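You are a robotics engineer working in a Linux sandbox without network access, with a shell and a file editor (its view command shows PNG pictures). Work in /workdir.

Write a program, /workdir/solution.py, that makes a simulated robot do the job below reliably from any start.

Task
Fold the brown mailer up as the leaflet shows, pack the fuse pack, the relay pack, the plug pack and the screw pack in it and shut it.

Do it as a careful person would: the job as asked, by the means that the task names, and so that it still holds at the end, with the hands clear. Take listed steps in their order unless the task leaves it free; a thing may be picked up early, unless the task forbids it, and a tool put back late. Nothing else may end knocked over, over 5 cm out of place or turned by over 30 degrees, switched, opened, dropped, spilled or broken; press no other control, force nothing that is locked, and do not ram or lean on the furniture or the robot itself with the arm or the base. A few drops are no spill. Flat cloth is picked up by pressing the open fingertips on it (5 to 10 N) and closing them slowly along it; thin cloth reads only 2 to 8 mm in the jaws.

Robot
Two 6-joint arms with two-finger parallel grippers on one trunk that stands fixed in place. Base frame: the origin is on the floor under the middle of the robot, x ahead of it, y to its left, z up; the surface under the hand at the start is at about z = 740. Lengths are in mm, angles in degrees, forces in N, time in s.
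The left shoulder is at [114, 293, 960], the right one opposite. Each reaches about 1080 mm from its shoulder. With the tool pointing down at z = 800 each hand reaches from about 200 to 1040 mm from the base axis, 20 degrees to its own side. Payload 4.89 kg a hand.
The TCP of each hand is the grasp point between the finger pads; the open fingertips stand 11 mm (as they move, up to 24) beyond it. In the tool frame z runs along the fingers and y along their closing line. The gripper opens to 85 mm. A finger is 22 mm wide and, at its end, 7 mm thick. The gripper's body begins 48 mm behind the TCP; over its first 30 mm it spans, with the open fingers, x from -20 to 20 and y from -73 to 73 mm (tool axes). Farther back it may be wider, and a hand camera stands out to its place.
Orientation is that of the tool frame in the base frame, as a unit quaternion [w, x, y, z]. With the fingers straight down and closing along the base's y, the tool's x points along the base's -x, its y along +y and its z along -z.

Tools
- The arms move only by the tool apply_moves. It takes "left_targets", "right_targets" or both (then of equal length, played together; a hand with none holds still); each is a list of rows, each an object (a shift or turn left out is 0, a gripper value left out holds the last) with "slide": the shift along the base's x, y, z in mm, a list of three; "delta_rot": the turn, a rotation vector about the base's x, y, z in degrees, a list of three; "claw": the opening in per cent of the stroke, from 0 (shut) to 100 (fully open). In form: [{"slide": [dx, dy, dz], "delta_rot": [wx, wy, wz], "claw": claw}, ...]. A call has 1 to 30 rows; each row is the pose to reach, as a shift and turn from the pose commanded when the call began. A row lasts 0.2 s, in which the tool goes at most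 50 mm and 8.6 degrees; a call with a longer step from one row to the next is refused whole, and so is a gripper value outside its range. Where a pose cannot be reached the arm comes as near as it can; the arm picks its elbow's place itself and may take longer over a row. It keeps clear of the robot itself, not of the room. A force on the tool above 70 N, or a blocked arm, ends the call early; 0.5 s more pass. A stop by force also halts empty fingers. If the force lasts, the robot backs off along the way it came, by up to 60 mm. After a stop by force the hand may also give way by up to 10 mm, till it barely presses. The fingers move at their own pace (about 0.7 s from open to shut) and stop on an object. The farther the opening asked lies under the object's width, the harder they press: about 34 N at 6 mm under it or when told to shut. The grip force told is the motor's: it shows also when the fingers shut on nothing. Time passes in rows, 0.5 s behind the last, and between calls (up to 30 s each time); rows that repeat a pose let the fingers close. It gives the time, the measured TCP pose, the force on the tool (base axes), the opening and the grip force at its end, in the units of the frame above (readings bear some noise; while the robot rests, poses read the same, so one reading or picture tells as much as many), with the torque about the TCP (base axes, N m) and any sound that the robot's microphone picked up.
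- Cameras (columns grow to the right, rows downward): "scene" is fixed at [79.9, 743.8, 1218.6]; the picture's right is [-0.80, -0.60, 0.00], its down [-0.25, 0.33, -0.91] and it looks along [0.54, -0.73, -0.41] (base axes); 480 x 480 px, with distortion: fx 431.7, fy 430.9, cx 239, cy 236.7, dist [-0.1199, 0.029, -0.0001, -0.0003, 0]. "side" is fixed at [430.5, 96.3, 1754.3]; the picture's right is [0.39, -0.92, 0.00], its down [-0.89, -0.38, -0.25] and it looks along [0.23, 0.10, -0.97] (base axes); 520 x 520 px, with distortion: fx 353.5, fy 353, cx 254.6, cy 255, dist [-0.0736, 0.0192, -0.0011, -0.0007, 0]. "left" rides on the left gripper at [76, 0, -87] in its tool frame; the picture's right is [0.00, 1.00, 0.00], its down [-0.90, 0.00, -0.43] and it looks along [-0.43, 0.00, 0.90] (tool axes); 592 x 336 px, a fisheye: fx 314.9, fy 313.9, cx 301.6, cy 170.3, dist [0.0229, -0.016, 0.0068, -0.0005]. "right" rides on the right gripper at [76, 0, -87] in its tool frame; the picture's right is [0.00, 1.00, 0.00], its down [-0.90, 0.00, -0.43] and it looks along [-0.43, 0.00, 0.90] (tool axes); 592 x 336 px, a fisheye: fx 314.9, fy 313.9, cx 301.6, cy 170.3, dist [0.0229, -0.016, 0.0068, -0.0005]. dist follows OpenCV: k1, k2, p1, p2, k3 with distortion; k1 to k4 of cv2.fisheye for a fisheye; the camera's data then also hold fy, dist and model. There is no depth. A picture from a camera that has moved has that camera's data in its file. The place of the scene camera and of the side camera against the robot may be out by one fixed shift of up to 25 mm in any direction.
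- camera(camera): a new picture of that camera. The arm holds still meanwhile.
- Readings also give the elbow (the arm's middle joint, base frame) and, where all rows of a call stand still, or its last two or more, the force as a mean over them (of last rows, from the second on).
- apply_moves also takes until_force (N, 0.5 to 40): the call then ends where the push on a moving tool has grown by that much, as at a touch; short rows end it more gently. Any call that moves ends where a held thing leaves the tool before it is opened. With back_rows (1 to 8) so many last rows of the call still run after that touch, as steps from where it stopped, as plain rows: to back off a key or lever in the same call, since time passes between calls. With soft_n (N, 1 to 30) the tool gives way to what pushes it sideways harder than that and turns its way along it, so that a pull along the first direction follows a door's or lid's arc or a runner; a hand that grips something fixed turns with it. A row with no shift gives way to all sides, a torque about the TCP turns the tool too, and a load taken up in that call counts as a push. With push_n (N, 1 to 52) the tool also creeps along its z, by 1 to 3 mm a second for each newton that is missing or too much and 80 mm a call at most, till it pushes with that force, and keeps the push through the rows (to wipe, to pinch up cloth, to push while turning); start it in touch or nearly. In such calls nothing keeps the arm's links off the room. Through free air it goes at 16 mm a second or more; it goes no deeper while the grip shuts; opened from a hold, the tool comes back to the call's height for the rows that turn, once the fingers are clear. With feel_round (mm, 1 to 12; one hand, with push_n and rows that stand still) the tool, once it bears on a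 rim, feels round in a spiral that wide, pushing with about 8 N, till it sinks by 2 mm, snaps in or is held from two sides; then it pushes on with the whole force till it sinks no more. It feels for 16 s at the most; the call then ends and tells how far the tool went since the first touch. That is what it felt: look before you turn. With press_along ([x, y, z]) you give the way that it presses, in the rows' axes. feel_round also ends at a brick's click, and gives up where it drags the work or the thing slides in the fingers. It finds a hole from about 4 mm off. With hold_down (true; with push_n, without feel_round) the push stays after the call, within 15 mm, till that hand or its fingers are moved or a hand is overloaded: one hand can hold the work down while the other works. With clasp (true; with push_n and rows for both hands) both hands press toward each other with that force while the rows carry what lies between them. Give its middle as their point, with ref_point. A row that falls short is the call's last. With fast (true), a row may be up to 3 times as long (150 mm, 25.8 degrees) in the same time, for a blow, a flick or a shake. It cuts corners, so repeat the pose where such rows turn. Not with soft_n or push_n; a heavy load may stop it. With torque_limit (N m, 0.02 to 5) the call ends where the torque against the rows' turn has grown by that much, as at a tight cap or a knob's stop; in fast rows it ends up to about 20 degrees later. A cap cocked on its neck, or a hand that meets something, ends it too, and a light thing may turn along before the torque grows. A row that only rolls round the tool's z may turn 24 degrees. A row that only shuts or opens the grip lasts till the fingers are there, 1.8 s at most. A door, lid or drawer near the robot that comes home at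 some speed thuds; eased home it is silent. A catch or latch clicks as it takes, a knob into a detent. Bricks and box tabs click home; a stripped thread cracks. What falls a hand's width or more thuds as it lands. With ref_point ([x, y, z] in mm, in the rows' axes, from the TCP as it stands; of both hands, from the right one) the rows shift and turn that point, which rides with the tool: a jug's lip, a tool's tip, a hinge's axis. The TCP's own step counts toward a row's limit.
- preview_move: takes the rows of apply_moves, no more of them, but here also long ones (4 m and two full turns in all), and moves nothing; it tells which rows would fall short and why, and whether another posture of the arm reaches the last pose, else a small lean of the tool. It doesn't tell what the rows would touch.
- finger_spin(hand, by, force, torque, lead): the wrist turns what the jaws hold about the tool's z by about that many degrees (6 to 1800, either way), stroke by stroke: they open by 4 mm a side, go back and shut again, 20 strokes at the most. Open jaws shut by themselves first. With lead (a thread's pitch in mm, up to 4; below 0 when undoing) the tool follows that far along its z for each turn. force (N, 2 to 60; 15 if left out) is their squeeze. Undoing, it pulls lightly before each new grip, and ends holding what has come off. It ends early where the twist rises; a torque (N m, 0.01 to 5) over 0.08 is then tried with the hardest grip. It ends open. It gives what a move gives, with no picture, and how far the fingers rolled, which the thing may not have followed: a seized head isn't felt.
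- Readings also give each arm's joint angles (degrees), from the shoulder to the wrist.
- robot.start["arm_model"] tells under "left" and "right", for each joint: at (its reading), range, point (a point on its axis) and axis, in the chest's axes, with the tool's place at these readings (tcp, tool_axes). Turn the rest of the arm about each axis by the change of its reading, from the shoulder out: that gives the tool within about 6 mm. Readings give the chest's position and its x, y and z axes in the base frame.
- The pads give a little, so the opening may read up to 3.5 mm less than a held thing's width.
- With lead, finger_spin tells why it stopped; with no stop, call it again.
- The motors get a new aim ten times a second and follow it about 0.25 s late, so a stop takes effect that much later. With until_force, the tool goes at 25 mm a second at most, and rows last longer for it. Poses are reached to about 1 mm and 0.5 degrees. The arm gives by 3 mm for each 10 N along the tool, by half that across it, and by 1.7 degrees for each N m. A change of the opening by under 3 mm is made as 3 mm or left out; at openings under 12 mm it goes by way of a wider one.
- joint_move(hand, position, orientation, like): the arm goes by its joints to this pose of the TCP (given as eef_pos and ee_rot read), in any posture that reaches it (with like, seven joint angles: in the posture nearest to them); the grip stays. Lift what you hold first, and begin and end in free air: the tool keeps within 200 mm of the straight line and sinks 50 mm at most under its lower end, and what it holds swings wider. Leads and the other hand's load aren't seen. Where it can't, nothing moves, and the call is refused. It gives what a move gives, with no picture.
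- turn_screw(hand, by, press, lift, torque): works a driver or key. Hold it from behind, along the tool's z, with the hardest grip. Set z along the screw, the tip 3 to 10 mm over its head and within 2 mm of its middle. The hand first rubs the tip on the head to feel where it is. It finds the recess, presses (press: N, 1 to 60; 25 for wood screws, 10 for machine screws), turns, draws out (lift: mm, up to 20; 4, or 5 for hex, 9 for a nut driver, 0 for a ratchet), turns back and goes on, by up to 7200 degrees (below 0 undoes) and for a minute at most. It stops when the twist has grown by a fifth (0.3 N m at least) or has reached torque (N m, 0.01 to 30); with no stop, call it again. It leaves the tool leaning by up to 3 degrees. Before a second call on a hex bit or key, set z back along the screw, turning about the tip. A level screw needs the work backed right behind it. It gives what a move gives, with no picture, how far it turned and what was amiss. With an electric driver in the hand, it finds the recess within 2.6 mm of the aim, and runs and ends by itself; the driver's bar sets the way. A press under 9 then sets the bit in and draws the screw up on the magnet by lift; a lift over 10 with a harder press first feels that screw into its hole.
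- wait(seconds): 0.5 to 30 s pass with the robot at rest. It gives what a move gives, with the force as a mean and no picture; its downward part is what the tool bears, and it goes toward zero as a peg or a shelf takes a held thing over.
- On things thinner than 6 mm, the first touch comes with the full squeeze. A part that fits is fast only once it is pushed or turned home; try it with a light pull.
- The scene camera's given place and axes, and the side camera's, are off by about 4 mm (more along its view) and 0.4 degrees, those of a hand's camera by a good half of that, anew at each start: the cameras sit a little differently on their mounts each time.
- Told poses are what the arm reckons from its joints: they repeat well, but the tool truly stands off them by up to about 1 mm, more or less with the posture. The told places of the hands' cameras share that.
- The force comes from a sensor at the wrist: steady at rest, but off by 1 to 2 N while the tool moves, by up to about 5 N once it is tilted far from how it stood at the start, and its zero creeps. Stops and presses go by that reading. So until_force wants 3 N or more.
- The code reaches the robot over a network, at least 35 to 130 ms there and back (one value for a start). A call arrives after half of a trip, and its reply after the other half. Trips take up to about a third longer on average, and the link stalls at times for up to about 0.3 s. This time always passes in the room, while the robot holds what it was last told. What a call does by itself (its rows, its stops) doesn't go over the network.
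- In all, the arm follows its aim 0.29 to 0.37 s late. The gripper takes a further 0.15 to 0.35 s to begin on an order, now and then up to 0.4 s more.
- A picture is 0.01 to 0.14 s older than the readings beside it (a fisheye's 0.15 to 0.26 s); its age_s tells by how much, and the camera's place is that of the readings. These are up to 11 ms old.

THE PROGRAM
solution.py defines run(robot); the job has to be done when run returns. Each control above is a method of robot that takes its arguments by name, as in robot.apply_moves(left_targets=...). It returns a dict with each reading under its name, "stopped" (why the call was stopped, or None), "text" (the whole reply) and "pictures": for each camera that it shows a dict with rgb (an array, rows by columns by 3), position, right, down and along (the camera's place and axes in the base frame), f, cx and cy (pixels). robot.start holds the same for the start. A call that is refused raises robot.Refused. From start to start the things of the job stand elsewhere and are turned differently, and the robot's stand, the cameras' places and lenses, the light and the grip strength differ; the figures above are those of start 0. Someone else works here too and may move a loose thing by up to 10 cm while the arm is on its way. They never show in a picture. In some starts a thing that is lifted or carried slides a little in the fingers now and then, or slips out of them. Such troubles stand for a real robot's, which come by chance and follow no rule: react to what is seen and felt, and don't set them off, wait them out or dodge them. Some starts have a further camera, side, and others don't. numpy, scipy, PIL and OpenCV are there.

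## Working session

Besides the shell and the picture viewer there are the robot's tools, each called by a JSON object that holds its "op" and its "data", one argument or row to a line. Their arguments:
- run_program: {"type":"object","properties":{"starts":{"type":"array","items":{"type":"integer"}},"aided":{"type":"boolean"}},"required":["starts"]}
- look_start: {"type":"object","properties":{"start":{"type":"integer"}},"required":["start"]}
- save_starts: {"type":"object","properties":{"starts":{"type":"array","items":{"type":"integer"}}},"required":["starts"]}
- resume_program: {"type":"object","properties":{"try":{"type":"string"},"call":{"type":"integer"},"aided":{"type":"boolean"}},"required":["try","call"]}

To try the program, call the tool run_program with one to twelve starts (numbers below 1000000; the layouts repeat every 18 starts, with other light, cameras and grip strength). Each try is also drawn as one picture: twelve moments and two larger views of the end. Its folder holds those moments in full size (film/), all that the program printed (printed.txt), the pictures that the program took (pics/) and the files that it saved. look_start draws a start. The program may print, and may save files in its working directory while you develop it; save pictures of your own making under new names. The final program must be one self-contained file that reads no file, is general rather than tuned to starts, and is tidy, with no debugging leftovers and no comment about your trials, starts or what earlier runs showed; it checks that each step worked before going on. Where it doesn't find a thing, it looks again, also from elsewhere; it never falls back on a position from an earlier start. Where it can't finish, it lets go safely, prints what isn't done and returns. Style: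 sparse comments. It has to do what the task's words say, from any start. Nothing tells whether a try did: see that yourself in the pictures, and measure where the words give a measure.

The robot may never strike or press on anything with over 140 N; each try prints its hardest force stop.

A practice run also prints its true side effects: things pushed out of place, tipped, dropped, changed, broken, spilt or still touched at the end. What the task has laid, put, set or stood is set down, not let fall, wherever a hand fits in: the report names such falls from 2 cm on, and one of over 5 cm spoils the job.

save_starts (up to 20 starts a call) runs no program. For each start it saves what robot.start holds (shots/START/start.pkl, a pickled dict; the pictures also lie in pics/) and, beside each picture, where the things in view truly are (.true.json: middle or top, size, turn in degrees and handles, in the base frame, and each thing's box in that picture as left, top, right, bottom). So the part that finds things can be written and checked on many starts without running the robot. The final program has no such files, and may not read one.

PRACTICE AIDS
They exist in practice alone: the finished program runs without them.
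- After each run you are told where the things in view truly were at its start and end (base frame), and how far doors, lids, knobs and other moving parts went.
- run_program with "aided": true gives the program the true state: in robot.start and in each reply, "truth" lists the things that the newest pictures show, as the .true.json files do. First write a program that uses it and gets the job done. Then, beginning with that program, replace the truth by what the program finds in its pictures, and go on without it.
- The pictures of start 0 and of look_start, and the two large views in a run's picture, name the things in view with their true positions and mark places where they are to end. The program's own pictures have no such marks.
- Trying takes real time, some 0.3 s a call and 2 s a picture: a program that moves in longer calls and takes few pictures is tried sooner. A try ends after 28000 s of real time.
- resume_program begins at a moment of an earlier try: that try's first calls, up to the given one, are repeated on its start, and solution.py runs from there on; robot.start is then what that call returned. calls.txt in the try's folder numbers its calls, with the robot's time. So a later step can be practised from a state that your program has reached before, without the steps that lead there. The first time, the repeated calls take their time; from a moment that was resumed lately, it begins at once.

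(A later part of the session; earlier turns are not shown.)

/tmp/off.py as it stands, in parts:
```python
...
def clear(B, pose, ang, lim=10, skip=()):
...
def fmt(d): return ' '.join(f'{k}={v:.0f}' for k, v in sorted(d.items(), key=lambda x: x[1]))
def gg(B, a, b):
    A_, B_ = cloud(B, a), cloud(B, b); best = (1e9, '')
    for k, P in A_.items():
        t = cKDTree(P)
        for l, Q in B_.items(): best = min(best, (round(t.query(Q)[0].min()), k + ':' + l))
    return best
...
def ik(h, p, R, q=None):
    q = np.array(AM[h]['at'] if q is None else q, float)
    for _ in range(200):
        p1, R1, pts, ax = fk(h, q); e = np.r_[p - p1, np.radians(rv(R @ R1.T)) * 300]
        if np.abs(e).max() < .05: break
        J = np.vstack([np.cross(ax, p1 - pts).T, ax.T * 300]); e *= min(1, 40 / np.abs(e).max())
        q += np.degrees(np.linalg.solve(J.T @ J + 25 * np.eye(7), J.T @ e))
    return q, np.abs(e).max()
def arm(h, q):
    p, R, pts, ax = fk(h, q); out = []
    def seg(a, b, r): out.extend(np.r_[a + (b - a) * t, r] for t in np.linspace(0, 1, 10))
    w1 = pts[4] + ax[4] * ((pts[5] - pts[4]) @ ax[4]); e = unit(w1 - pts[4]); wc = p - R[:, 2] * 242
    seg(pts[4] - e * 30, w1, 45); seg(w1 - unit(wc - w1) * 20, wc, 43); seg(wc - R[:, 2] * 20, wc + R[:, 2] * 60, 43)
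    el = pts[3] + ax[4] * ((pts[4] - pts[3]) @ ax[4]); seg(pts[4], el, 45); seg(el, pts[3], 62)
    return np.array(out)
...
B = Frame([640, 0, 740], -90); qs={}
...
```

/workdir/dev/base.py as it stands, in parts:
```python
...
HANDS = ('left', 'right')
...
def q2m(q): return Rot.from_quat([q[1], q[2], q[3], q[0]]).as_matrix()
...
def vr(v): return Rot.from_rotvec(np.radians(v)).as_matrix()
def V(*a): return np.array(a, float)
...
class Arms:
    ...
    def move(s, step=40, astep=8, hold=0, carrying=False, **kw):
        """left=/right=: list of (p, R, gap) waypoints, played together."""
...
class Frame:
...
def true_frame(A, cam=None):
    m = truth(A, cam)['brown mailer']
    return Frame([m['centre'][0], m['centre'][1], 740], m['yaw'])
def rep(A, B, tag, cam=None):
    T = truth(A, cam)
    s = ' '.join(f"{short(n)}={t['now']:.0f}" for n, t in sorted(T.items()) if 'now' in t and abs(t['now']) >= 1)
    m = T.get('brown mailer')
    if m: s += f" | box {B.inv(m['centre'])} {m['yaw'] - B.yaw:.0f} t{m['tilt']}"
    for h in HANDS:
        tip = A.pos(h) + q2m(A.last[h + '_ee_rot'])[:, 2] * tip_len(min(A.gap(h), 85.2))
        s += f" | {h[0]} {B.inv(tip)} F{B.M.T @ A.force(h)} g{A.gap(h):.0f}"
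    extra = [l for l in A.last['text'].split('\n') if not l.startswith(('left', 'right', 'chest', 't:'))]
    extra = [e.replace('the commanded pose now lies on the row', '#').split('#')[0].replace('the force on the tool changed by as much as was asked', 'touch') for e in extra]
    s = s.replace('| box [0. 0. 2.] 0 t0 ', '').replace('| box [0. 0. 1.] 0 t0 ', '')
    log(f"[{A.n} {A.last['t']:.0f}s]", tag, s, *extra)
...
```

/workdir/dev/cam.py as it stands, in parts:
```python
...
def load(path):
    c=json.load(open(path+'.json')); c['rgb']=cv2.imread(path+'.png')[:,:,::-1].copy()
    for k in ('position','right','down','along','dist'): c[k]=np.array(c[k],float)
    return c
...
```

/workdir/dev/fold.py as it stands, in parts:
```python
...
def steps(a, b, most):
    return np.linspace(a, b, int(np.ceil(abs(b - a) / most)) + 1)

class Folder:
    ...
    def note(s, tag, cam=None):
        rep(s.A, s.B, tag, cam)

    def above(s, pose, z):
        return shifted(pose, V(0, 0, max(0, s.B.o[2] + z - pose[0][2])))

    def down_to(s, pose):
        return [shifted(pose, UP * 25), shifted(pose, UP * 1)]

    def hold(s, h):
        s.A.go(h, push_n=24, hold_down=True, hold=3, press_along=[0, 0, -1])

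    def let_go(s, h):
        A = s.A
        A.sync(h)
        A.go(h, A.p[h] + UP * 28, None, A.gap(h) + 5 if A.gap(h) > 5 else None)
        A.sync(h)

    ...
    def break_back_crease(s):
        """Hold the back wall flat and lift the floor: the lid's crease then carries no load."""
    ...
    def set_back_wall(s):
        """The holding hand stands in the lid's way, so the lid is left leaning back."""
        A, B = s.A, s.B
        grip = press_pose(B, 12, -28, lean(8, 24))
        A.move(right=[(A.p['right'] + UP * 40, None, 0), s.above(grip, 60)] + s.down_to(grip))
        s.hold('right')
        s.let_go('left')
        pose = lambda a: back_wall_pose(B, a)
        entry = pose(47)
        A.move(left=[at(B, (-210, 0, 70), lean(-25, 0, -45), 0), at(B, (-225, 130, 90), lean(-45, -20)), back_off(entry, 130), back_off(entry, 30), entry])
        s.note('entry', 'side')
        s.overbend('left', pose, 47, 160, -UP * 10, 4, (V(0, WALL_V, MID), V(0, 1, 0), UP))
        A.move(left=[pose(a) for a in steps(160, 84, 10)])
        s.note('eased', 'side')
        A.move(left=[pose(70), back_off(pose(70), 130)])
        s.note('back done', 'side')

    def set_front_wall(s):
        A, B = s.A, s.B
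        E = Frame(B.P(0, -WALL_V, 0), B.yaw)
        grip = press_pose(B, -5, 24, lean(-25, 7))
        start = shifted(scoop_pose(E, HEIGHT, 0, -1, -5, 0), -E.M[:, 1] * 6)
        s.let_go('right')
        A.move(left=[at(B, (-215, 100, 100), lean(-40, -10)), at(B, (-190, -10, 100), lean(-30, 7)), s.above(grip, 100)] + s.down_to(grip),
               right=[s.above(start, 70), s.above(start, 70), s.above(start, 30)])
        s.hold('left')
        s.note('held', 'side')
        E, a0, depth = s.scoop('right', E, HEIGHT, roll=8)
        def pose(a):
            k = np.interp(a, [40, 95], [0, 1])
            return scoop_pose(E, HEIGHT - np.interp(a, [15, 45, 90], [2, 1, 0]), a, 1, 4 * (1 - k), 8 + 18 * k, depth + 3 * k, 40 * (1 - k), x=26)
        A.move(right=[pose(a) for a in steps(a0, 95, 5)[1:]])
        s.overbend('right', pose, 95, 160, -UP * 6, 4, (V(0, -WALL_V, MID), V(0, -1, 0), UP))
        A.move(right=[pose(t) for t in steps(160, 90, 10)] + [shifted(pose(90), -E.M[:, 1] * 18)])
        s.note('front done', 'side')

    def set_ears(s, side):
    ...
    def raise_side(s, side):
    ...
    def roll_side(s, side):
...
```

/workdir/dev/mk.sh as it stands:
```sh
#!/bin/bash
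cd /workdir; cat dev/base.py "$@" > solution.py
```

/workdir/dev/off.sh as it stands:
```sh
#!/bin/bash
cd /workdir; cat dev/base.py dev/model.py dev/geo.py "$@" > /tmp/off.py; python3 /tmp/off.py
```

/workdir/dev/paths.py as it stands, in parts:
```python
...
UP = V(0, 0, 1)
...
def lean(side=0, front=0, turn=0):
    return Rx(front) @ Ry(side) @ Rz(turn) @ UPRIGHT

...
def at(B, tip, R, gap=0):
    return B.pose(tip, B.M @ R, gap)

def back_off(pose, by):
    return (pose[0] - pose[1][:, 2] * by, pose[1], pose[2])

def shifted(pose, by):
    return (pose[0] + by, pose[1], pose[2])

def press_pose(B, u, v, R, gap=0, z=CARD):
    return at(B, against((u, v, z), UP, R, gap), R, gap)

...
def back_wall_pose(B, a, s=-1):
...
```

```bash
cd /workdir; cat > dev/mock.py <<'E'
import sys
def m2q(R):
    q = Rot.from_matrix(R).as_quat(); return [q[3], q[0], q[1], q[2]]
class Mock:
    def __init__(s, n=3):
        s.start = pickle.load(open(f'/workdir/shots/{n}/start.pkl', 'rb')); s.st = dict(s.start); s.path = []; s.qs = {}; s.t = 0
        s.cmd = {h: [np.array(s.st[h + '_eef_pos']), q2m(s.st[h + '_ee_rot']), 85.2] for h in HANDS}
    def reply(s, stopped=None):
        r = dict(s.st, stopped=stopped, text='', t=s.t)
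        for h, (p, R, g) in s.cmd.items():
            r[h + '_eef_pos'] = list(p); r[h + '_ee_rot'] = m2q(R); r[h + '_finger_gap'] = g
        return r
    def apply_moves(s, left_targets=None, right_targets=None, **kw):
        base = {h: list(v) for h, v in s.cmd.items()}
        rows = dict(left=left_targets, right=right_targets); n = len(left_targets or right_targets)
        if 'until_force' in kw: n = max(1, int(n * .6))
        for i in range(n):
            for h in HANDS:
                if rows[h]:
                    w = rows[h][i]
                    s.cmd[h] = [base[h][0] + w['slide'], vr(w['delta_rot']) @ base[h][1], w['claw'] * .852 if 'claw' in w else s.cmd[h][2]]
            s.path.append({h: tuple(v) for h, v in s.cmd.items()})
        s.t += .2 * n + .7
        return s.reply('touch' if 'until_force' in kw else None)
    def wait(s, seconds): s.t += seconds; return s.reply()
    def flush(s, tag, B, ang=None, lim=8, skip=()):
        el = {h: 999 for h in HANDS}; q5 = {h: [] for h in HANDS}; q7 = {h: [] for h in HANDS}; q6 = {h: [] for h in HANDS}; aa = g = 999; low = 999; cl = {}; err = 0; prev = None; em = 0
        for k, w in enumerate(s.path):
            key = [np.r_[w[h][0], w[h][1].ravel()].round(2).tolist() for h in HANDS]
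            if key == prev: continue
            out = []
            for i, h in enumerate(HANDS):
                s.qs[h], e = ik(h, w[h][0], w[h][1], s.qs.get(h)); q = s.qs[h]; err = max(err, e); out.append(arm(h, q))
                el[h] = min(el[h], q[3]); em = max(em, q[3]); q5[h].append(q[4]); q6[h].append(q[5]); q7[h].append(q[6]); low = min(low, (out[-1][:, 2] - out[-1][:, 3]).min() - 740)
                if ang is not None and (prev is None or key[i] != prev[i]):
                    for n, v in clear(B, w[h], ang, lim).items():
                        n = h[0] + '.' + n.replace('+', '').replace('-', '')
                        if not any(re.search(x, n) for x in skip): cl[n] = min(cl.get(n, 99), v)
            prev = key
            aa = min(aa, (np.linalg.norm(out[0][:, None, :3] - out[1][None, :, :3], axis=-1) - out[0][:, None, 3] - out[1][None, :, 3]).min())
            if np.linalg.norm(w['left'][0] - w['right'][0]) < 260 and k % 2 == 0: g = min(g, gg(B, w['left'], w['right'])[0])
        rng = lambda v: f'{min(v):.0f}..{max(v):.0f}' if v else ''
        if s.path: print(f"{s.t:.0f}s {tag}: el {el['left']:.0f}/{el['right']:.0f}<{em:.0f} q5 {rng(q5['left'])}/{rng(q5['right'])} q6 {rng(q6['left'])}/{rng(q6['right'])} q7 {rng(q7['left'])}/{rng(q7['right'])} aa {aa:.0f} gg {g} low {low:.0f}", f'ERR {err:.0f}' if err > .5 else '', fmt(cl))
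        s.path = []
def log(*a): print(*a)
STATE = {}
def rep(A, B, tag, cam=None):
    step = sys._getframe(2).f_code.co_name
    st = STATE.get((step, tag), (None,))
    A.r.flush(step + ' ' + tag, B, st[0], skip=st[1:])
E
python3 - <<'E'
s=open('/workdir/dev/fold.py').read()
s=s.replace('''        A.move(left=[at(B, (-210, 0, 70), lean(-25, 0, -45), 0), at(B, (-225, 130, 90), lean(-45, -20)), back_off(entry, 130), back_off(entry, 30), entry])
''','''        beside = shifted(entry, B.M @ V(-100, 0, 4))
        A.move(left=[at(B, (-200, 0, 60), lean(-25, 0, -45), 0), at(B, (-200, 70, 55), lean(-45, -20)), beside, entry])
''').replace('''        A.move(left=[pose(70), back_off(pose(70), 130)])
''','''        A.move(left=[pose(74), shifted(pose(74), B.M @ V(-110, 0, 30))])
''').replace("left=[at(B, (-215, 100, 100), lean(-40, -10)), at(B, (-190, -10, 100), lean(-30, 7)),","left=[at(B, (-190, -10, 100), lean(-30, 7)),")
open('/workdir/dev/fold.py','w').write(s)
E
cat > dev/o3.py <<'E'
up = dict(back=96, lid=-25, bearL=-27, bearR=-27); up2 = dict(up, front=93, fearL=-40, fearR=-40)
STATE = {('set_back_wall', 'entry'): (dict(back=52), 'r.(pad|back):floor', 'inner'), ('set_back_wall', 'back done'): (up, ), ('set_front_wall', 'held'): (up, 'l.(pad|back):floor'),
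 ('<module>', 'to ears'): (up2,), ('<module>', 'swap'): (dict(up2, fearR=80, bearR=80, back=91, front=91), ':floor'),
 ('raise_side', 'side'): (dict(up2, fearR=80, bearR=80, fearL=80, bearL=80, back=91, front=91), 'outer|top|inner'),
 ('roll_side', 'up'): (dict(up2, fearR=80, bearR=80, fearL=80, bearL=80, back=91, front=91), 'outer|top|inner'),}
for o in ([660, 0, 740],):
    r = Mock(); J = Folder(r); A = J.A; J.B = B = Frame(o, -90)
    J.break_back_crease(); J.set_back_wall(); J.set_front_wall()
    A.move(right=[at(B, (40, -120, 110), lean(30))]); J.note('to ears')
    J.set_ears(1)
    grip = press_pose(B, 28, -24, lean(10, 0))
    J.let_go('left')
    A.move(left=[at(B, (-80, -10, 90), lean(-30)), at(B, (-170, -80, 100), lean(-45))], right=[at(B, (150, -20, 110), lean(20)), J.above(grip, 110)] + J.down_to(grip)); J.hold('right')
    J.note('swap')
    J.set_ears(-1); J.raise_side(-1); J.roll_side(-1)
E
time dev/off.sh dev/paths.py dev/fold.py dev/mock.py dev/o3.py
```

```text
5s break_back_crease held: el 11/87<102 q5 55..101/104..138 q6 61..87/90..90 q7 -79..-9/2..35 aa 202 gg 160 low 122  
7s scoop table 1.7: el 21/102<102 q5 67..67/138..138 q6 61..61/90..90 q7 -79..-79/35..35 aa 211 gg 186 low 122  
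13s scoop edge 8 0.0: el 21/100<101 q5 67..67/137..138 q6 61..61/90..90 q7 -79..-79/34..35 aa 198 gg 173 low 122  
15s scoop scooped: el 21/99<107 q5 67..67/137..150 q6 61..61/77..90 q7 -79..-79/20..34 aa 196 gg 171 low 122  
26s break_back_crease up: el 21/61<106 q5 67..67/110..145 q6 61..61/76..77 q7 -79..-79/13..20 aa 106 gg 45 low 122  
27s break_back_crease eased: el 21/66<89 q5 67..67/112..124 q6 61..61/76..77 q7 -79..-79/14..17 aa 114 gg 47 low 122  
30s break_back_crease free: el 19/89<89 q5 64..118/124..124 q6 61..70/77..77 q7 -89..-79/17..17 aa 157 gg 105 low 150  
34s break_back_crease rocked: el 83/89<106 q5 123..142/124..146 q6 70..70/77..77 q7 -89..-88/17..20 aa 232 gg 149 low 152  
35s break_back_crease down: el 104/108<108 q5 142..142/147..147 q6 70..70/77..77 q7 -88..-88/21..21 aa 235 gg 155 low 152  
44s set_back_wall entry: el 18/107<107 q5 41..142/141..173 q6 42..70/77..93 q7 -88..-10/21..23 aa 224 gg 128 low 52  l.pad:bearL=3 l.pad:back=4 l.link:table=5 l.back:bearL=6 l.link:wingL=6 l.back:back=6 l.back:lid=7 l.pad:lid=8
53s overbend got 178: el 22/107<107 q5 43..97/173..173 q6 42..75/93..93 q7 -20..12/23..23 aa 121 gg 29 low 57  
56s set_back_wall eased: el 56/107<107 q5 89..97/173..173 q6 42..74/93..93 q7 -19..12/23..23 aa 125 gg 29 low 118  
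58s set_back_wall back done: el 51/107<107 q5 65..81/173..173 q6 42..48/93..93 q7 -27..-19/23..23 aa 282 gg 111 low 99  r.pad:floor=1 l.back:bearL=6 r.back:floor=6 l.pad:bearL=7
64s set_front_wall held: el 53/100<111 q5 65..153/133..170 q6 48..68/90..93 q7 -27..17/23..35 aa 58 gg 21 low 129  r.pad:front=8
66s scoop table 1.7: el 94/102<102 q5 153..153/138..138 q6 68..68/90..90 q7 17..17/35..35 aa 58 gg 21 low 150  
71s scoop edge 8 0.0: el 94/100<101 q5 153..153/137..138 q6 68..68/90..90 q7 17..17/34..35 aa 56 gg 8 low 150  
74s scoop scooped: el 94/99<104 q5 153..153/137..145 q6 68..68/83..90 q7 17..17/22..34 aa 55 gg 6 low 150  
85s overbend got 167: el 94/97<104 q5 153..153/138..145 q6 68..68/65..83 q7 17..17/15..22 aa 80 gg 1 low 150  
87s set_front_wall front done: el 94/97<106 q5 153..153/144..146 q6 68..68/65..67 q7 17..17/15..18 aa 118 gg 0 low 150  
88s <module> to ears: el 94/111<115 q5 153..153/144..145 q6 68..68/61..64 q7 17..17/15..16 aa 161 gg 57 low 150  l.pad:floor=1 l.back:floor=4
93s set_ears ear 90: el 94/109<141 q5 153..153/150..207 q6 68..68/45..59 q7 17..17/-4..51 aa 223 gg 96 low 90  
98s overbend got 142: el 94/108<109 q5 153..153/151..152 q6 68..68/45..45 q7 17..17/1..3 aa 230 gg 72 low 114  
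101s set_ears ear done: el 94/108<112 q5 153..153/134..152 q6 68..68/45..46 q7 17..17/-11..3 aa 235 gg 76 low 114  
106s set_ears ear 90: el 94/45<101 q5 153..153/76..149 q6 68..68/45..55 q7 17..17/-45..0 aa 250 gg 95 low 114  
111s overbend got 142: el 94/102<102 q5 153..153/150..154 q6 68..68/45..45 q7 17..17/1..3 aa 229 gg 67 low 113  
114s set_ears ear done: el 94/99<102 q5 153..153/130..154 q6 68..68/45..45 q7 17..17/-10..2 aa 234 gg 72 low 113  
119s <module> swap: el 94/91<119 q5 134..150/129..138 q6 46..68/45..81 q7 -11..17/-10..20 aa 298 gg 152 low 165  r.link:fearR=6
124s set_ears ear 90: el 109/94<141 q5 146..207/138..138 q6 45..58/81..81 q7 -4..51/20..20 aa 223 gg 99 low 90  
129s overbend got 142: el 108/94<109 q5 151..152/138..138 q6 45..45/81..81 q7 1..3/20..20 aa 203 gg 70 low 114  
132s set_ears ear done: el 108/94<112 q5 134..152/138..138 q6 45..46/81..81 q7 -11..3/20..20 aa 208 gg 75 low 114  
137s set_ears ear 90: el 45/94<101 q5 76..149/138..138 q6 45..55/81..81 q7 -45..0/20..20 aa 226 gg 102 low 114  
142s overbend got 142: el 102/94<102 q5 150..155/138..138 q6 45..45/81..81 q7 1..3/20..20 aa 205 gg 72 low 113  
145s set_ears ear done: el 99/94<102 q5 130..154/138..138 q6 45..45/81..81 q7 -10..2/20..20 aa 210 gg 77 low 113  
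151s scoop table 1.7: el 92/94<102 q5 115..139/138..138 q6 49..90/81..81 q7 -90..-18/20..20 aa 216 gg 144 low 162  
156s scoop edge 8 0.0: el 101/94<102 q5 138..139/138..138 q6 90..90/81..81 q7 -90..-89/20..20 aa 202 gg 170 low 163  
159s scoop scooped: el 101/94<110 q5 138..157/138..138 q6 90..92/81..81 q7 -89..-79/20..20 aa 196 gg 165 low 163  
163s raise_side side: el 96/94<110 q5 137..155/138..138 q6 92..95/81..81 q7 -79..-67/20..20 aa 77 gg 55 low 165  r.pad:floor=1 r.back:floor=6 r.link:fearR=6
165s raise_side eased: el 98/94<108 q5 138..148/138..138 q6 92..94/81..81 q7 -79..-69/20..20 aa 100 gg 77 low 165  
169s roll_side entry: el 100/94<107 q5 116..143/138..138 q6 34..89/81..81 q7 -75..-23/20..20 aa 213 gg 999 low 94  
171s roll_side up: el 96/94<105 q5 132..135/138..138 q6 40..70/81..81 q7 -15..10/20..20 aa 150 gg 42 low 137  r.pad:floor=1 r.back:floor=6 r.link:fearR=6
173s roll_side bend 90: el 94/94<95 q5 133..135/138..138 q6 71..72/81..81 q7 11..13/20..20 aa 118 gg 23 low 165  
175s roll_side bend 130: el 90/94<94 q5 131..134/138..138 q6 76..85/81..81 q7 14..17/20..20 aa 76 gg 11 low 165  
176s roll_side bend 165: el 88/94<94 q5 129..130/138..138 q6 88..90/81..81 q7 18..18/20..20 aa 63 gg 9 low 165  
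178s roll_side bend 180: el 89/94<94 q5 130..130/138..138 q6 90..90/81..81 q7 17..18/20..20 aa 70 gg 12 low 165  
179s roll_side squeeze: el 89/94<94 q5 130..130/138..138 q6 90..90/81..81 q7 17..17/20..20 aa 72 gg 14 low 165  
181s roll_side open: el 89/94<94 q5 130..130/138..138 q6 90..90/81..81 q7 17..17/20..20 aa 72 gg 14 low 165  
real	0m11.249s
user	0m11.325s
sys	0m0.052s
```

```bash
cd /workdir; sed -i 's/grip = press_pose(B, -5, 24, lean(-25, 7))/grip = press_pose(B, -14, 22, lean(-28, 2))/' dev/fold.py
cat > dev/e3.py <<'E'
def run(robot):
    J = Folder(robot); A = J.A; J.B = B = true_frame(A, 'side')
    J.set_back_wall()
    J.B = true_frame(A)
    J.set_front_wall()
    J.B = B = true_frame(A)
    A.move(right=[at(B, (40, -120, 110), lean(30))])
    J.set_ears(1)
    J.B = B = true_frame(A)
    grip = press_pose(B, 26, -24, lean(11, 2))
    J.let_go('left')
    A.move(left=[at(B, (-80, -10, 90), lean(-30)), at(B, (-170, -80, 100), lean(-45))], right=[at(B, (150, -20, 110), lean(20)), J.above(grip, 110)] + J.down_to(grip)); J.hold('right')
    J.note('held', 'side')
    J.B = B = true_frame(A)
    J.set_ears(-1)
    J.B = B = true_frame(A)
    J.raise_side(-1)
    J.B = B = true_frame(A)
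    J.roll_side(-1)
E
dev/mk.sh dev/model.py dev/paths.py dev/fold.py dev/e3.py
```

```text
(no output)
```

{"op": "resume_program", "data": {
  "try": "023_start3",
  "call": 24,
  "aided": true
}}

```text
start 3: the program ran to its end; ended at 192 s after 79 calls; force stops 1, the hardest at 70 N; side effects: sk box is still touched; sk box left side is still touched; sk box left inner is still touched; picture: runs/025_start3/film.png
truly, at the start (base frame, mm): brown mailer middle [625.0, -15.0, 741.0], turned -94.0 degrees; fuse pack middle [843.0, 255.0, 748.0], turned -179.0 degrees; brown mailer inside top [629.0, -15.0, 743.0], turned -94.0 degrees; relay pack middle [616.0, 426.0, 748.0], turned -138.0 degrees; plug pack middle [555.0, -277.0, 748.0], turned 125.0 degrees; screw pack middle [650.0, -330.0, 748.0], turned -116.0 degrees; brown mailer right inner wall middle [613.0, -203.0, 741.0], turned to 0.0 degrees (shut 90.0, open 0.0); brown mailer right wall top middle [615.0, -170.0, 741.0], turned to 0.0 degrees (shut 90.0, open 0.0); brown mailer right back ear middle [700.0, -133.0, 741.0], turned to 0.0 degrees (shut 90.0, open 0.0); brown mailer right outer wall middle [617.0, -138.0, 741.0], turned to -0.0 degrees (shut 90.0, open 0.0); brown mailer left inner wall middle [637.0, 173.0, 741.0], turned to 0.0 degrees (shut 90.0, open 0.0); brown mailer right lid wing middle [784.0, -129.0, 741.0], turned to 0.0 degrees (shut 90.0, open 0.0); brown mailer left wall top middle [635.0, 141.0, 741.0], turned to 0.0 degrees (shut 90.0, open 0.0); brown mailer right front ear middle [536.0, -123.0, 741.0], turned to -0.0 degrees (shut 90.0, open 0.0); brown mailer left outer wall middle [633.0, 108.0, 741.0], turned to -0.0 degrees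 (shut 90.0, open 0.0); brown mailer left front ear middle [550.0, 104.0, 741.0], turned to -0.0 degrees (shut 90.0, open 0.0)
truly, at the end (base frame, mm): brown mailer middle [614.0, 11.0, 741.0], turned -85.0 degrees; fuse pack middle [843.0, 255.0, 748.0], turned -179.0 degrees; brown mailer inside top [618.0, 12.0, 743.0], turned -85.0 degrees; relay pack middle [616.0, 426.0, 748.0], turned -138.0 degrees; plug pack middle [555.0, -277.0, 748.0], turned 125.0 degrees; screw pack middle [650.0, -330.0, 748.0], turned -116.0 degrees; brown mailer left inner wall middle [608.0, 85.0, 782.0], turned to 110.9 degrees (shut 90.0, open 0.0); brown mailer left wall top middle [606.0, 103.0, 803.0], turned to 36.0 degrees (shut 90.0, open 0.0); brown mailer left outer wall middle [606.0, 105.0, 771.0], turned to 89.1 degrees (shut 90.0, open 0.0); brown mailer left back ear middle [652.0, 105.0, 777.0], turned to 89.0 degrees (shut 90.0, open 0.0); brown mailer front wall middle [555.0, 6.0, 770.0], turned to 79.4 degrees (shut 90.0, open 0.0); brown mailer left front ear middle [571.0, 98.0, 774.0], turned to 89.3 degrees (shut 90.0, open 0.0); brown mailer right front ear middle [586.0, -86.0, 773.0], turned to 77.4 degrees (shut 90.0, open 0.0); brown mailer back wall middle [681.0, 17.0, 768.0], turned to 62.5 degrees (shut 90.0, open 0.0); brown mailer right back ear middle [669.0, -81.0, 777.0], turned to 72.6 degrees (shut 90.0, open 0.0); brown mailer right outer wall middle [624.0, -111.0, 742.0], turned to 0.6 degrees (shut 90.0, open 0.0)
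truly, parts that move: brown mailer right inner wall turns from 90 (shut) to 0 (open) degrees: 0 at the start, 0 to 0 on the way, 0 at the end; brown mailer right wall top turns from 90 (shut) to 0 (open) degrees: 0 at the start, 0 to 0.1 on the way, 0 at the end; brown mailer right back ear turns from 90 (shut) to 0 (open) degrees: 0 at the start, -1 to 129.5 on the way, 72.6 at the end; brown mailer right outer wall turns from 90 (shut) to 0 (open) degrees: -0 at the start, -0 to 0.6 on the way, 0.6 at the end; brown mailer left inner wall turns from 90 (shut) to 0 (open) degrees: 0 at the start, -0.1 to 114.3 on the way, 110.9 at the end; brown mailer right lid wing turns from 90 (shut) to 0 (open) degrees: 0 at the start, 0 to 1.4 on the way, 1.4 at the end; brown mailer left wall top turns from 90 (shut) to 0 (open) degrees: 0 at the start, -0.3 to 61.7 on the way, 36 at the end; brown mailer right front ear turns from 90 (shut) to 0 (open) degrees: -0 at the start, -70.9 to 137.5 on the way, 77.4 at the end
```

```bash
cd /workdir; dev/L | cut -c1-210
```

```text
/workdir/runs/025_start3
[6 55s] entry B=52 F=1 | box [0. 1. 1.] 0 t0 | l [-63.8  94.   24.8] F[ 1.5 -0.5 -1.1] g0 | r [ 11.7 -28.    6.1] F[ 1.4 -4.  24.1] g0
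STOP 7 stopped in row 20 (right hand): the force on the tool passed its limit at 70 N (the readings are from after the stop); the commanded pose is now the measured one
[8 60s] got 137 B=132 F=1 lid=-20 | box [-0.1 -5.   1. ] 1 t0 | l [-21.3  32.9  28.7] F[-0.1  1.7  4.8] g0 | r [ 12.2 -28.9   7. ] F[ 0.5 -1.7  1.5] g0 stops so far: 1, the hardest at 70 N stopped in row 20 (ri
[10 63s] eased B=72 F=1 LBE=-1 lid=-10 RBE=-1 | box [ -0.2 -14.    1. ] 4 t0 | l [-62.2  69.8  40.1] F[ 1.6 -0.7 -0.9] g0 | r [ 11.8 -28.    7. ] F[ 0.1 -0.7  2.5] g0 stops so far: 1, the hardest at 70 N
[12 65s] back done B=66 F=1 LBE=-1 RBE=-1 | box [ -0.2 -14.    1. ] 4 t0 | l [-172.    77.    67.2] F[ 1.2 -0.9 -1. ] g0 | r [ 12. -28.   7.] F[ 0.9 -0.8  2.8] g0 stops so far: 1, the hardest at 70 N
[16 71s] held B=66 F=1 LBE=-1 lid=-10 RBE=-1 | l [-14.2  22.1   3.2] F[-0.2 -4.6 22.8] g0 | r [  -1.3 -132.2    7.7] F[ 0.1 -0.3  0.2] g40 stops so far: 1, the hardest at 70 N
[18 74s] table -0.5 B=66 F=1 LBE=-1 lid=-10 RBE=-1 | l [-14.2  22.1   3.2] F[ 0.  -4.3 23. ] g0 | r [  -1.5 -132.7   -0.5] F[ 0.1 -0.4  0.2] g40 stops so far: 1, the hardest at 70 N stopped in row 3 (right hand
[19 76s] edge 2.2 4.8 B=66 LBE=-1 lid=-10 RBE=-1 | l [-14.2  22.2   3.2] F[-0.1 -3.9 22.7] g0 | r [  -1.2 -125.7   -0.2] F[-0.8 -5.3  0.4] g40 stops so far: 1, the hardest at 70 N
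[20 78s] scooped B=66 F=6 LBE=-1 lid=-10 RBE=-1 | l [-14.1  22.4   3.2] F[ 0.2 -3.3 22.6] g0 | r [   0.5 -124.9    2.8] F[ 1.4 -5.2  0.4] g40 stops so far: 1, the hardest at 70 N
[23 89s] got 162 B=66 F=159 LBE=-1 LFE=-71 lid=-10 RBE=-1 RFE=-71 | box [0.1 1.  1. ] 0 t0 | l [-13.9  23.3   2.9] F[ 2.7 -0.7 23.7] g0 | r [ 20.3 -17.3  20.6] F[-1.8 -0.1 10.9] g0 stops so far: 1, the hardest 
[25 92s] front done B=66 F=90 LBE=-1 LFE=-38 lid=-10 RBE=-1 RFE=-38 | box [0.1 1.  1. ] 0 t0 | l [-13.9  23.2   2.9] F[ 2.7 -1.3 24.4] g0 | r [ 15.2 -84.2  53.2] F[0.  0.1 0.6] g4 stops so far: 1, the hardest a
[28 98s] ear 90 B=66 F=90 LBE=-1 lid=-10 RBE=-1 RFE=87 | l [-14.   22.2   2.9] F[ 2.7 -1.5 24.2] g0 | r [ 95.4 -24.3  10.5] F[1.2 0.4 1.2] g0 stops so far: 1, the hardest at 70 N
[30 104s] got 141 B=66 F=87 LBE=-1 lid=-10 RBE=-1 RFE=138 | l [-14.1  22.3   2.9] F[ 2.4 -1.  24.4] g0 | r [ 74.9 -25.9  11. ] F[1.3 0.6 0.4] g0 stops so far: 1, the hardest at 70 N
[32 107s] ear done B=66 F=86 LBE=-1 LFE=-38 lid=-10 RFE=78 | l [-14.1  22.3   2.9] F[ 1.7 -1.  24.2] g0 | r [174.8 -31.6  74.5] F[0.3 0.2 0.5] g0 stops so far: 1, the hardest at 70 N
[34 112s] ear 90 B=75 F=86 LBE=-1 RBE=86 RFE=78 RLW=1 | box [-1.   0.1  1. ] 0 t0 | l [-15.4  22.2   3.2] F[-3.6 -1.3 23.9] g0 | r [96.  25.3 10.9] F[ 1.3 -0.1  1.2] g0 stops so far: 1, the hardest at 70 N
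[36 117s] got 142 B=68 F=86 LBE=-1 RBE=130 RFE=78 RLW=1 | box [-1.   0.1  1. ] 0 t0 | l [-15.3  22.2   3.2] F[-3.7 -1.3 24.1] g0 | r [74.9 26.6 11.2] F[ 0.6 -0.4  1.2] g0 stops so far: 1, the hardest at 70 N
[38 120s] ear done B=65 F=86 LBE=-1 lid=-10 RBE=73 RLW=1 | box [-1.   0.1  1. ] 0 t0 | l [-15.2  22.1   3.2] F[-3.3 -0.8 23.7] g0 | r [175.   31.9  74.5] F[-0.3  0.1  0.3] g0 stops so far: 1, the hardest at 70 
[42 126s] held B=65 F=86 LFE=-38 lid=-10 RBE=73 RFE=78 | l [-170.5  -80.   100.6] F[ 1.4 -1.1 -0.6] g0 | r [ 26.1 -23.3   2.3] F[ 0.9 -4.  21.9] g0 stops so far: 1, the hardest at 70 N
[44 131s] ear 90 B=65 F=87 LBE=-1 LFE=87 RBE=73 RFE=78 | l [-96.6 -25.4  11.6] F[ 0.8 -1.4 -1.3] g0 | r [ 26.  -23.1   2.3] F[ 1.6 -6.2 24.9] g0 stops so far: 1, the hardest at 70 N
[46 136s] got 141 B=65 F=86 LBE=-1 LFE=138 RBE=73 RFE=78 | l [-75.2 -26.1  11.6] F[ 0.4 -0.4 -0.7] g0 | r [ 26.  -22.9   2.3] F[ 0.9 -4.3 24.3] g0 stops so far: 1, the hardest at 70 N
[48 140s] ear done B=65 F=85 LFE=78 RBE=73 RFE=78 | l [-174.6  -31.3   74.8] F[ 1.6 -1.  -1.4] g0 | r [ 26.  -22.8   2.3] F[ 0.6 -4.3 24.4] g0 stops so far: 1, the hardest at 70 N
[50 145s] ear 90 B=75 F=85 LBE=88 LFE=78 RBE=73 RFE=77 | box [ 1.  -0.1  1. ] 0 t0 | l [-95.3  25.7  11.2] F[ 1.  -0.5 -0.4] g0 | r [ 26.7 -22.9   2.2] F[ 2.7 -3.9 24.1] g0 stops so far: 1, the hardest at 70 N
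[52 151s] got 143 B=66 F=85 LBE=131 LFE=78 RBE=73 RFE=77 | box [ 1.  -0.1  1. ] 0 t0 | l [-74.8  27.   11.4] F[ 1.4 -1.6 -0.4] g0 | r [ 26.6 -22.7   2.2] F[ 2.4 -3.8 24. ] g0 stops so far: 1, the hardest at 70 
[54 154s] ear done B=65 F=85 LBE=74 LLW=-3 RBE=73 RFE=77 | box [ 1.  -0.1  1. ] 0 t0 | l [-174.8   31.8   74.4] F[ 2.1 -0.9 -0.6] g0 | r [ 26.5 -22.7   2.2] F[ 3.3 -3.5 23.7] g0 stops so far: 1, the hardest at 
[57 160s] table 0.1 B=65 F=85 LFE=78 RBE=73 RFE=77 | l [-236.9    1.6    0. ] F[ 0.3  0.7 -0.1] g46 | r [ 25.4 -22.4   2.2] F[ 2.4 -3.1 24.3] g0 stops so far: 1, the hardest at 70 N stopped in row 3 (left hand)
[58 162s] edge 2.2 8.4 B=65 F=85 LFE=78 RBE=73 RFE=77 | l [-232.7    1.6    0.4] F[-8.1  2.3 -1. ] g46 | r [ 25.4 -22.4   2.2] F[ 2.3 -3.3 24.1] g0 stops so far: 1, the hardest at 70 N
[59 164s] scooped B=65 F=85 LFE=78 LIW=3 LOW=2 LWT=3 RBE=73 RFE=77 | l [-231.4    1.1    6.1] F[-5.5 -0.7  0. ] g46 | r [ 25.5 -22.3   2.2] F[ 2.7 -2.9 23.9] g0 stops so far: 1, the hardest at 70 N
[61 169s] side B=62 F=82 LBE=90 LFE=90 LIW=8 LOW=90 LWT=9 RBE=73 RFE=77 | box [0.1 1.  1. ] 0 t0 | l [-93.   -1.8 116.4] F[-1.5  1.  -0.5] g46 | r [ 25.6 -22.2   2.2] F[ 3.2 -4.3 24.3] g0 stops so far: 1, the h
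[63 171s] eased B=62 F=82 LFE=78 LIW=1 LOW=43 LWT=1 RBE=73 RFE=77 | box [0.1 1.  1. ] 0 t0 | l [-227.3    1.5   72.9] F[ 1.3 -0.  -0.3] g46 | r [ 25.2 -22.2   2.2] F[ 3.7 -3.9 24.4] g0 stops so far: 1, the hard
[65 175s] entry B=62 F=82 LBE=74 LFE=78 LIW=1 LOW=43 LWT=1 RBE=73 RFE=77 | l [-196.    8.   29.] F[ 2.  -1.1 -1.7] g50 | r [ 25.1 -23.2   2.2] F[ 2.5 -3.4 24. ] g0 stops so far: 1, the hardest at 70 N
[67 178s] up B=61 F=81 LBE=96 LFE=107 LIW=13 LOW=93 LWT=21 RBE=73 RFE=77 | l [-91.2   8.1  86.6] F[-0.7 -0.1 -0.3] g50 | r [ 25.  -23.1   2.2] F[ 2.7 -3.4 23.8] g0 stops so far: 1, the hardest at 70 N
[69 180s] bend 90 B=61 F=81 LBE=102 LFE=106 LIW=21 LOW=93 LWT=62 RBE=73 RFE=77 | l [-70.5   8.1  59.3] F[-0.3  0.8  2.3] g50 | r [ 25.  -23.1   2.2] F[ 3.2 -3.3 24.2] g0 stops so far: 1, the hardest at 70 N
[71 182s] bend 130 B=61 F=80 LBE=97 LFE=109 LIW=99 LOW=93 LWT=24 RBE=73 RFE=77 | l [-72.8   8.   42.2] F[ 2.6 -2.2 14. ] g43 | r [ 25.  -23.    2.3] F[ 2.9 -2.5 23.7] g0 stops so far: 1, the hardest at 70 N
[73 183s] bend 165 B=61 F=79 LBE=90 LFE=89 LIW=112 LOW=90 LWT=37 RBE=73 RFE=77 | l [-81.6   8.1  29.7] F[ 4.7 -1.  19.3] g28 | r [ 24.9 -23.    2.3] F[ 2.7 -2.3 23.5] g0 stops so far: 1, the hardest at 70 N
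[75 186s] bend 180 B=62 F=79 LBE=90 LFE=90 LIW=114 LOW=90 LWT=38 RBE=73 RFE=77 | box [-1.   0.1  1. ] 0 t0 | l [-83.2   8.3  28.3] F[17.9 -1.9 19.6] g26 | r [ 24.5 -22.5   2.6] F[-1.5 -0.6 22.5] g0 stops so far
[77 188s] squeeze B=62 F=79 LBE=90 LFE=90 LIW=114 LOW=90 LWT=39 RBE=73 RFE=77 | box [-1.   0.1  1. ] 0 t0 | l [-83.8   8.4  27.8] F[16.4 -1.7 19.2] g25 | r [ 24.3 -22.4   2.6] F[-1.9 -0.5 22.2] g0 stops so far:
[79 191s] open B=62 F=79 LBE=89 LFE=89 LIW=111 LOW=89 LWT=36 RBE=73 RFE=77 | box [-1.   0.1  1. ] 0 t0 | l [-82.1   8.3  30.3] F[2.9 0.1 3.7] g29 | r [ 24.3 -22.4   2.5] F[ 0.3 -2.  25. ] g0 stops so far: 1, th
```

```bash
cd /workdir; sed -i "s/if not l.startswith(('left', 'right', 'chest', 't:'))/if not l.startswith(('left', 'right', 'chest', 't:', 'stops so far', 'taken'))/" dev/base.py; cat runs/025_start3/calls.txt | awk '{printf "%s %s %s; ", $1,$2,substr($4,1,3)}' | cut -c280-600
cat > dev/e4.py <<'E'
def run(robot):
    J = Folder(robot); A = J.A; J.B = B = true_frame(A, 'side')
    pose = lambda a: back_wall_pose(B, a)
    A.move(left=[pose(a) for a in steps(47, 118, 8)])
    for a in range(122, 162, 5):
        A.move(left=[shifted(pose(a), -UP * np.interp(a, [135, 160], [0, 10]))], hold=1)
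        J.note(f'a {a}', 'side'); log(A.last['right_torque'])
        if a in (132, 142): robot.camera(camera='scene'); robot.camera(camera='left')
        if A.last['stopped']: break
E
dev/mk.sh dev/model.py dev/paths.py dev/fold.py dev/e4.py
```

```text
app; 24 44.6 cam; 25 44.7 cam; 26 46.9 app; 27 48.5 app; 28 50.1 app; 29 55.3 app; 30 55.4 cam; 31 59.9 app; 32 60.0 cam; 33 63.2 app; 34 63.3 cam; 35 65.1 app; 36 65.2 cam; 37 66.2 app; 38 69.8 app; 39 71.3 app; 40 71.4 cam; 41 72.6 app; 42 74.1 app; 43 75.7 app; 44 78.2 app; 45 82.7 app; 46 89.3 app; 47 89.4 cam; 48 9
```

{"op": "resume_program", "data": {
  "try": "025_start3",
  "call": 30,
  "aided": true
}}

```text
start 3: the program ran to its end; ended at 68 s after 20 calls; force stops 1, the hardest at 70 N; side effects: sk box is still touched; sk box back is still touched; sk box lid is still touched; picture: runs/026_start3/film.png
truly, at the start (base frame, mm): brown mailer middle [625.0, -15.0, 741.0], turned -94.0 degrees; fuse pack middle [843.0, 255.0, 748.0], turned -179.0 degrees; brown mailer inside top [629.0, -15.0, 743.0], turned -94.0 degrees; relay pack middle [616.0, 426.0, 748.0], turned -138.0 degrees; plug pack middle [555.0, -277.0, 748.0], turned 125.0 degrees; screw pack middle [650.0, -330.0, 748.0], turned -116.0 degrees; brown mailer right inner wall middle [613.0, -203.0, 741.0], turned to 0.0 degrees (shut 90.0, open 0.0); brown mailer right wall top middle [615.0, -170.0, 741.0], turned to 0.0 degrees (shut 90.0, open 0.0); brown mailer right back ear middle [700.0, -133.0, 741.0], turned to 0.0 degrees (shut 90.0, open 0.0); brown mailer right outer wall middle [617.0, -138.0, 741.0], turned to -0.0 degrees (shut 90.0, open 0.0); brown mailer left inner wall middle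 [637.0, 173.0, 741.0], turned to 0.0 degrees (shut 90.0, open 0.0); brown mailer right lid wing middle [784.0, -129.0, 741.0], turned to 0.0 degrees (shut 90.0, open 0.0); brown mailer left wall top middle [635.0, 141.0, 741.0], turned to 0.0 degrees (shut 90.0, open 0.0); brown mailer right front ear middle [536.0, -123.0, 741.0], turned to -0.0 degrees (shut 90.0, open 0.0); brown mailer left outer wall middle [633.0, 108.0, 741.0], turned to -0.0 degrees (shut 90.0, open 0.0); brown mailer left front ear middle [550.0, 104.0, 741.0], turned to -0.0 degrees (shut 90.0, open 0.0)
truly, at the end (base frame, mm): brown mailer middle [622.0, 11.0, 741.0], turned -89.0 degrees; fuse pack middle [843.0, 255.0, 748.0], turned -179.0 degrees; brown mailer inside top [626.0, 11.0, 743.0], turned -89.0 degrees; relay pack middle [616.0, 426.0, 748.0], turned -138.0 degrees; plug pack middle [555.0, -277.0, 748.0], turned 125.0 degrees; screw pack middle [650.0, -330.0, 748.0], turned -116.0 degrees; brown mailer back wall middle [655.0, 11.0, 762.0], turned to 135.6 degrees (shut 90.0, open 0.0); brown mailer front wall middle [539.0, 9.0, 742.0], turned to 1.3 degrees (shut 90.0, open 0.0); brown mailer lid middle [616.0, 11.0, 832.0], turned to -25.4 degrees (shut 90.0, open 0.0); brown mailer left back ear middle [654.0, 125.0, 762.0], turned to -4.0 degrees (shut 90.0, open 0.0); brown mailer left lid wing middle [613.0, 114.0, 832.0], turned to 0.3 degrees (shut 90.0, open 0.0); brown mailer right lid wing middle [618.0, -93.0, 832.0], turned to 0.3 degrees (shut 90.0, open 0.0); brown mailer right front ear middle [542.0, -105.0, 742.0], turned to 0.0 degrees (shut 90.0, open 0.0); brown mailer right outer wall middle [625.0, -112.0, 742.0], turned to 0.6 degrees (shut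 90.0, open 0.0); brown mailer left outer wall middle [619.0, 134.0, 742.0], turned to 0.5 degrees (shut 90.0, open 0.0); brown mailer right back ear middle [660.0, -102.0, 762.0], turned to -4.0 degrees (shut 90.0, open 0.0)
truly, parts that move: brown mailer right inner wall turns from 90 (shut) to 0 (open) degrees: 0 at the start, 0 to 0 on the way, 0 at the end; brown mailer right wall top turns from 90 (shut) to 0 (open) degrees: 0 at the start, 0 to 0 on the way, 0 at the end; brown mailer right back ear turns from 90 (shut) to 0 (open) degrees: 0 at the start, -5.6 to 0.2 on the way, -4 at the end; brown mailer right outer wall turns from 90 (shut) to 0 (open) degrees: -0 at the start, -0 to 0.6 on the way, 0.6 at the end; brown mailer left inner wall turns from 90 (shut) to 0 (open) degrees: 0 at the start, -0.1 to 0 on the way, -0.1 at the end; brown mailer right lid wing turns from 90 (shut) to 0 (open) degrees: 0 at the start, 0 to 0.3 on the way, 0.3 at the end; brown mailer left wall top turns from 90 (shut) to 0 (open) degrees: 0 at the start, -0.3 to 0 on the way, -0.3 at the end; brown mailer right front ear turns from 90 (shut) to 0 (open) degrees: -0 at the start, -0 to 0.1 on the way, 0 at the end
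```

```bash
cd /workdir; dev/L | cut -c1-210; ls runs/026*/pics
```

```text
/workdir/runs/026_start3
[4 60s] a 122 B=119 F=1 | l [-36.4  44.   37.8] F[-2.2  2.1  1.1] g0 | r [ 11.4 -28.9   6.3] F[ 1.8 -4.5 24.3] g0
[-0.15, 0.02, -0.02]
[6 61s] a 127 B=122 F=1 lid=-4 | l [-30.9  41.6  35.8] F[-2.9  4.4  2.8] g0 | r [ 11.5 -28.9   6.3] F[ 2.6 -4.3 24.5] g0
[-0.15, 0.02, 0.0]
[8 62s] a 132 B=126 F=1 lid=-9 | l [-25.4  39.1  33.6] F[-4.5  7.2  3.9] g0 | r [ 11.5 -28.8   6.4] F[ 2.4 -4.4 24.4] g0
[-0.19, -0.03, -0.03]
[10 64s] a 137 B=129 F=1 lid=-13 | l [-22.1  37.5  31.6] F[-6.3  7.3  7.2] g0 | r [ 11.5 -28.9   6.4] F[ 2.1 -4.  24.4] g0
[-0.07, -0.06, 0.0]
[12 65s] a 142 B=134 F=1 lid=-20 | l [-21.6  35.4  28.7] F[-5.6  6.8 11.7] g0 | r [ 11.5 -28.9   6.4] F[ 2.4 -3.9 23.9] g0
[-0.09, -0.1, -0.05]
[14 67s] a 147 B=138 F=1 LBE=-6 lid=-26 RBE=-6 | l [-21.2  33.   26.5] F[-5.   5.5 18.1] g0 | r [ 11.5 -29.    6.4] F[ 2.1 -4.  23.7] g0
[-0.11, -0.13, -0.07]
STOP 15 stopped in row 2 (right hand): the force on the tool passed its limit at 70 N (the readings are from after the stop); the commanded pose is now the measured one
[16 68s] a 152 B=136 F=1 LBE=-4 lid=-26 RBE=-4 | box [-1.1 -5.   1. ] 0 t0 | l [-21.4  29.3  27.7] F[-0.2  2.3  7.1] g0 | r [ 12.7 -29.5   7.1] F[ 0.4 -2.8  2.2] g0 stopped in row 2 (right hand): the force on t
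[-0.09, -0.14, -0.07]
041_side.json
041_side.png
042_side.json
042_side.png
045_side.json
045_side.png
048_side.json
048_side.png
050_side.json
050_side.png
051_scene.json
051_scene.png
052_left.json
052_left.png
054_side.json
054_side.png
056_side.json
056_side.png
057_scene.json
057_scene.png
058_left.json
058_left.png
060_side.json
060_side.png
062_side.json
062_side.png
```

```bash
cd /workdir; python3 -c "
from PIL import Image
W=Image.new('RGB',(1500,900))
d='runs/026_start3/pics/'
W.paste(Image.open(d+'057_scene.png').crop((80,140,380,420)).resize((750,700),Image.LANCZOS),(0,0))
W.paste(Image.open(d+'058_left.png').resize((750,425),Image.LANCZOS),(750,0))
W.paste(Image.open(d+'060_side.png').crop((200,200,400,380)).resize((520,468),Image.LANCZOS),(750,430))
W.save('dev/a.png')"
```

```text
(no output)
```

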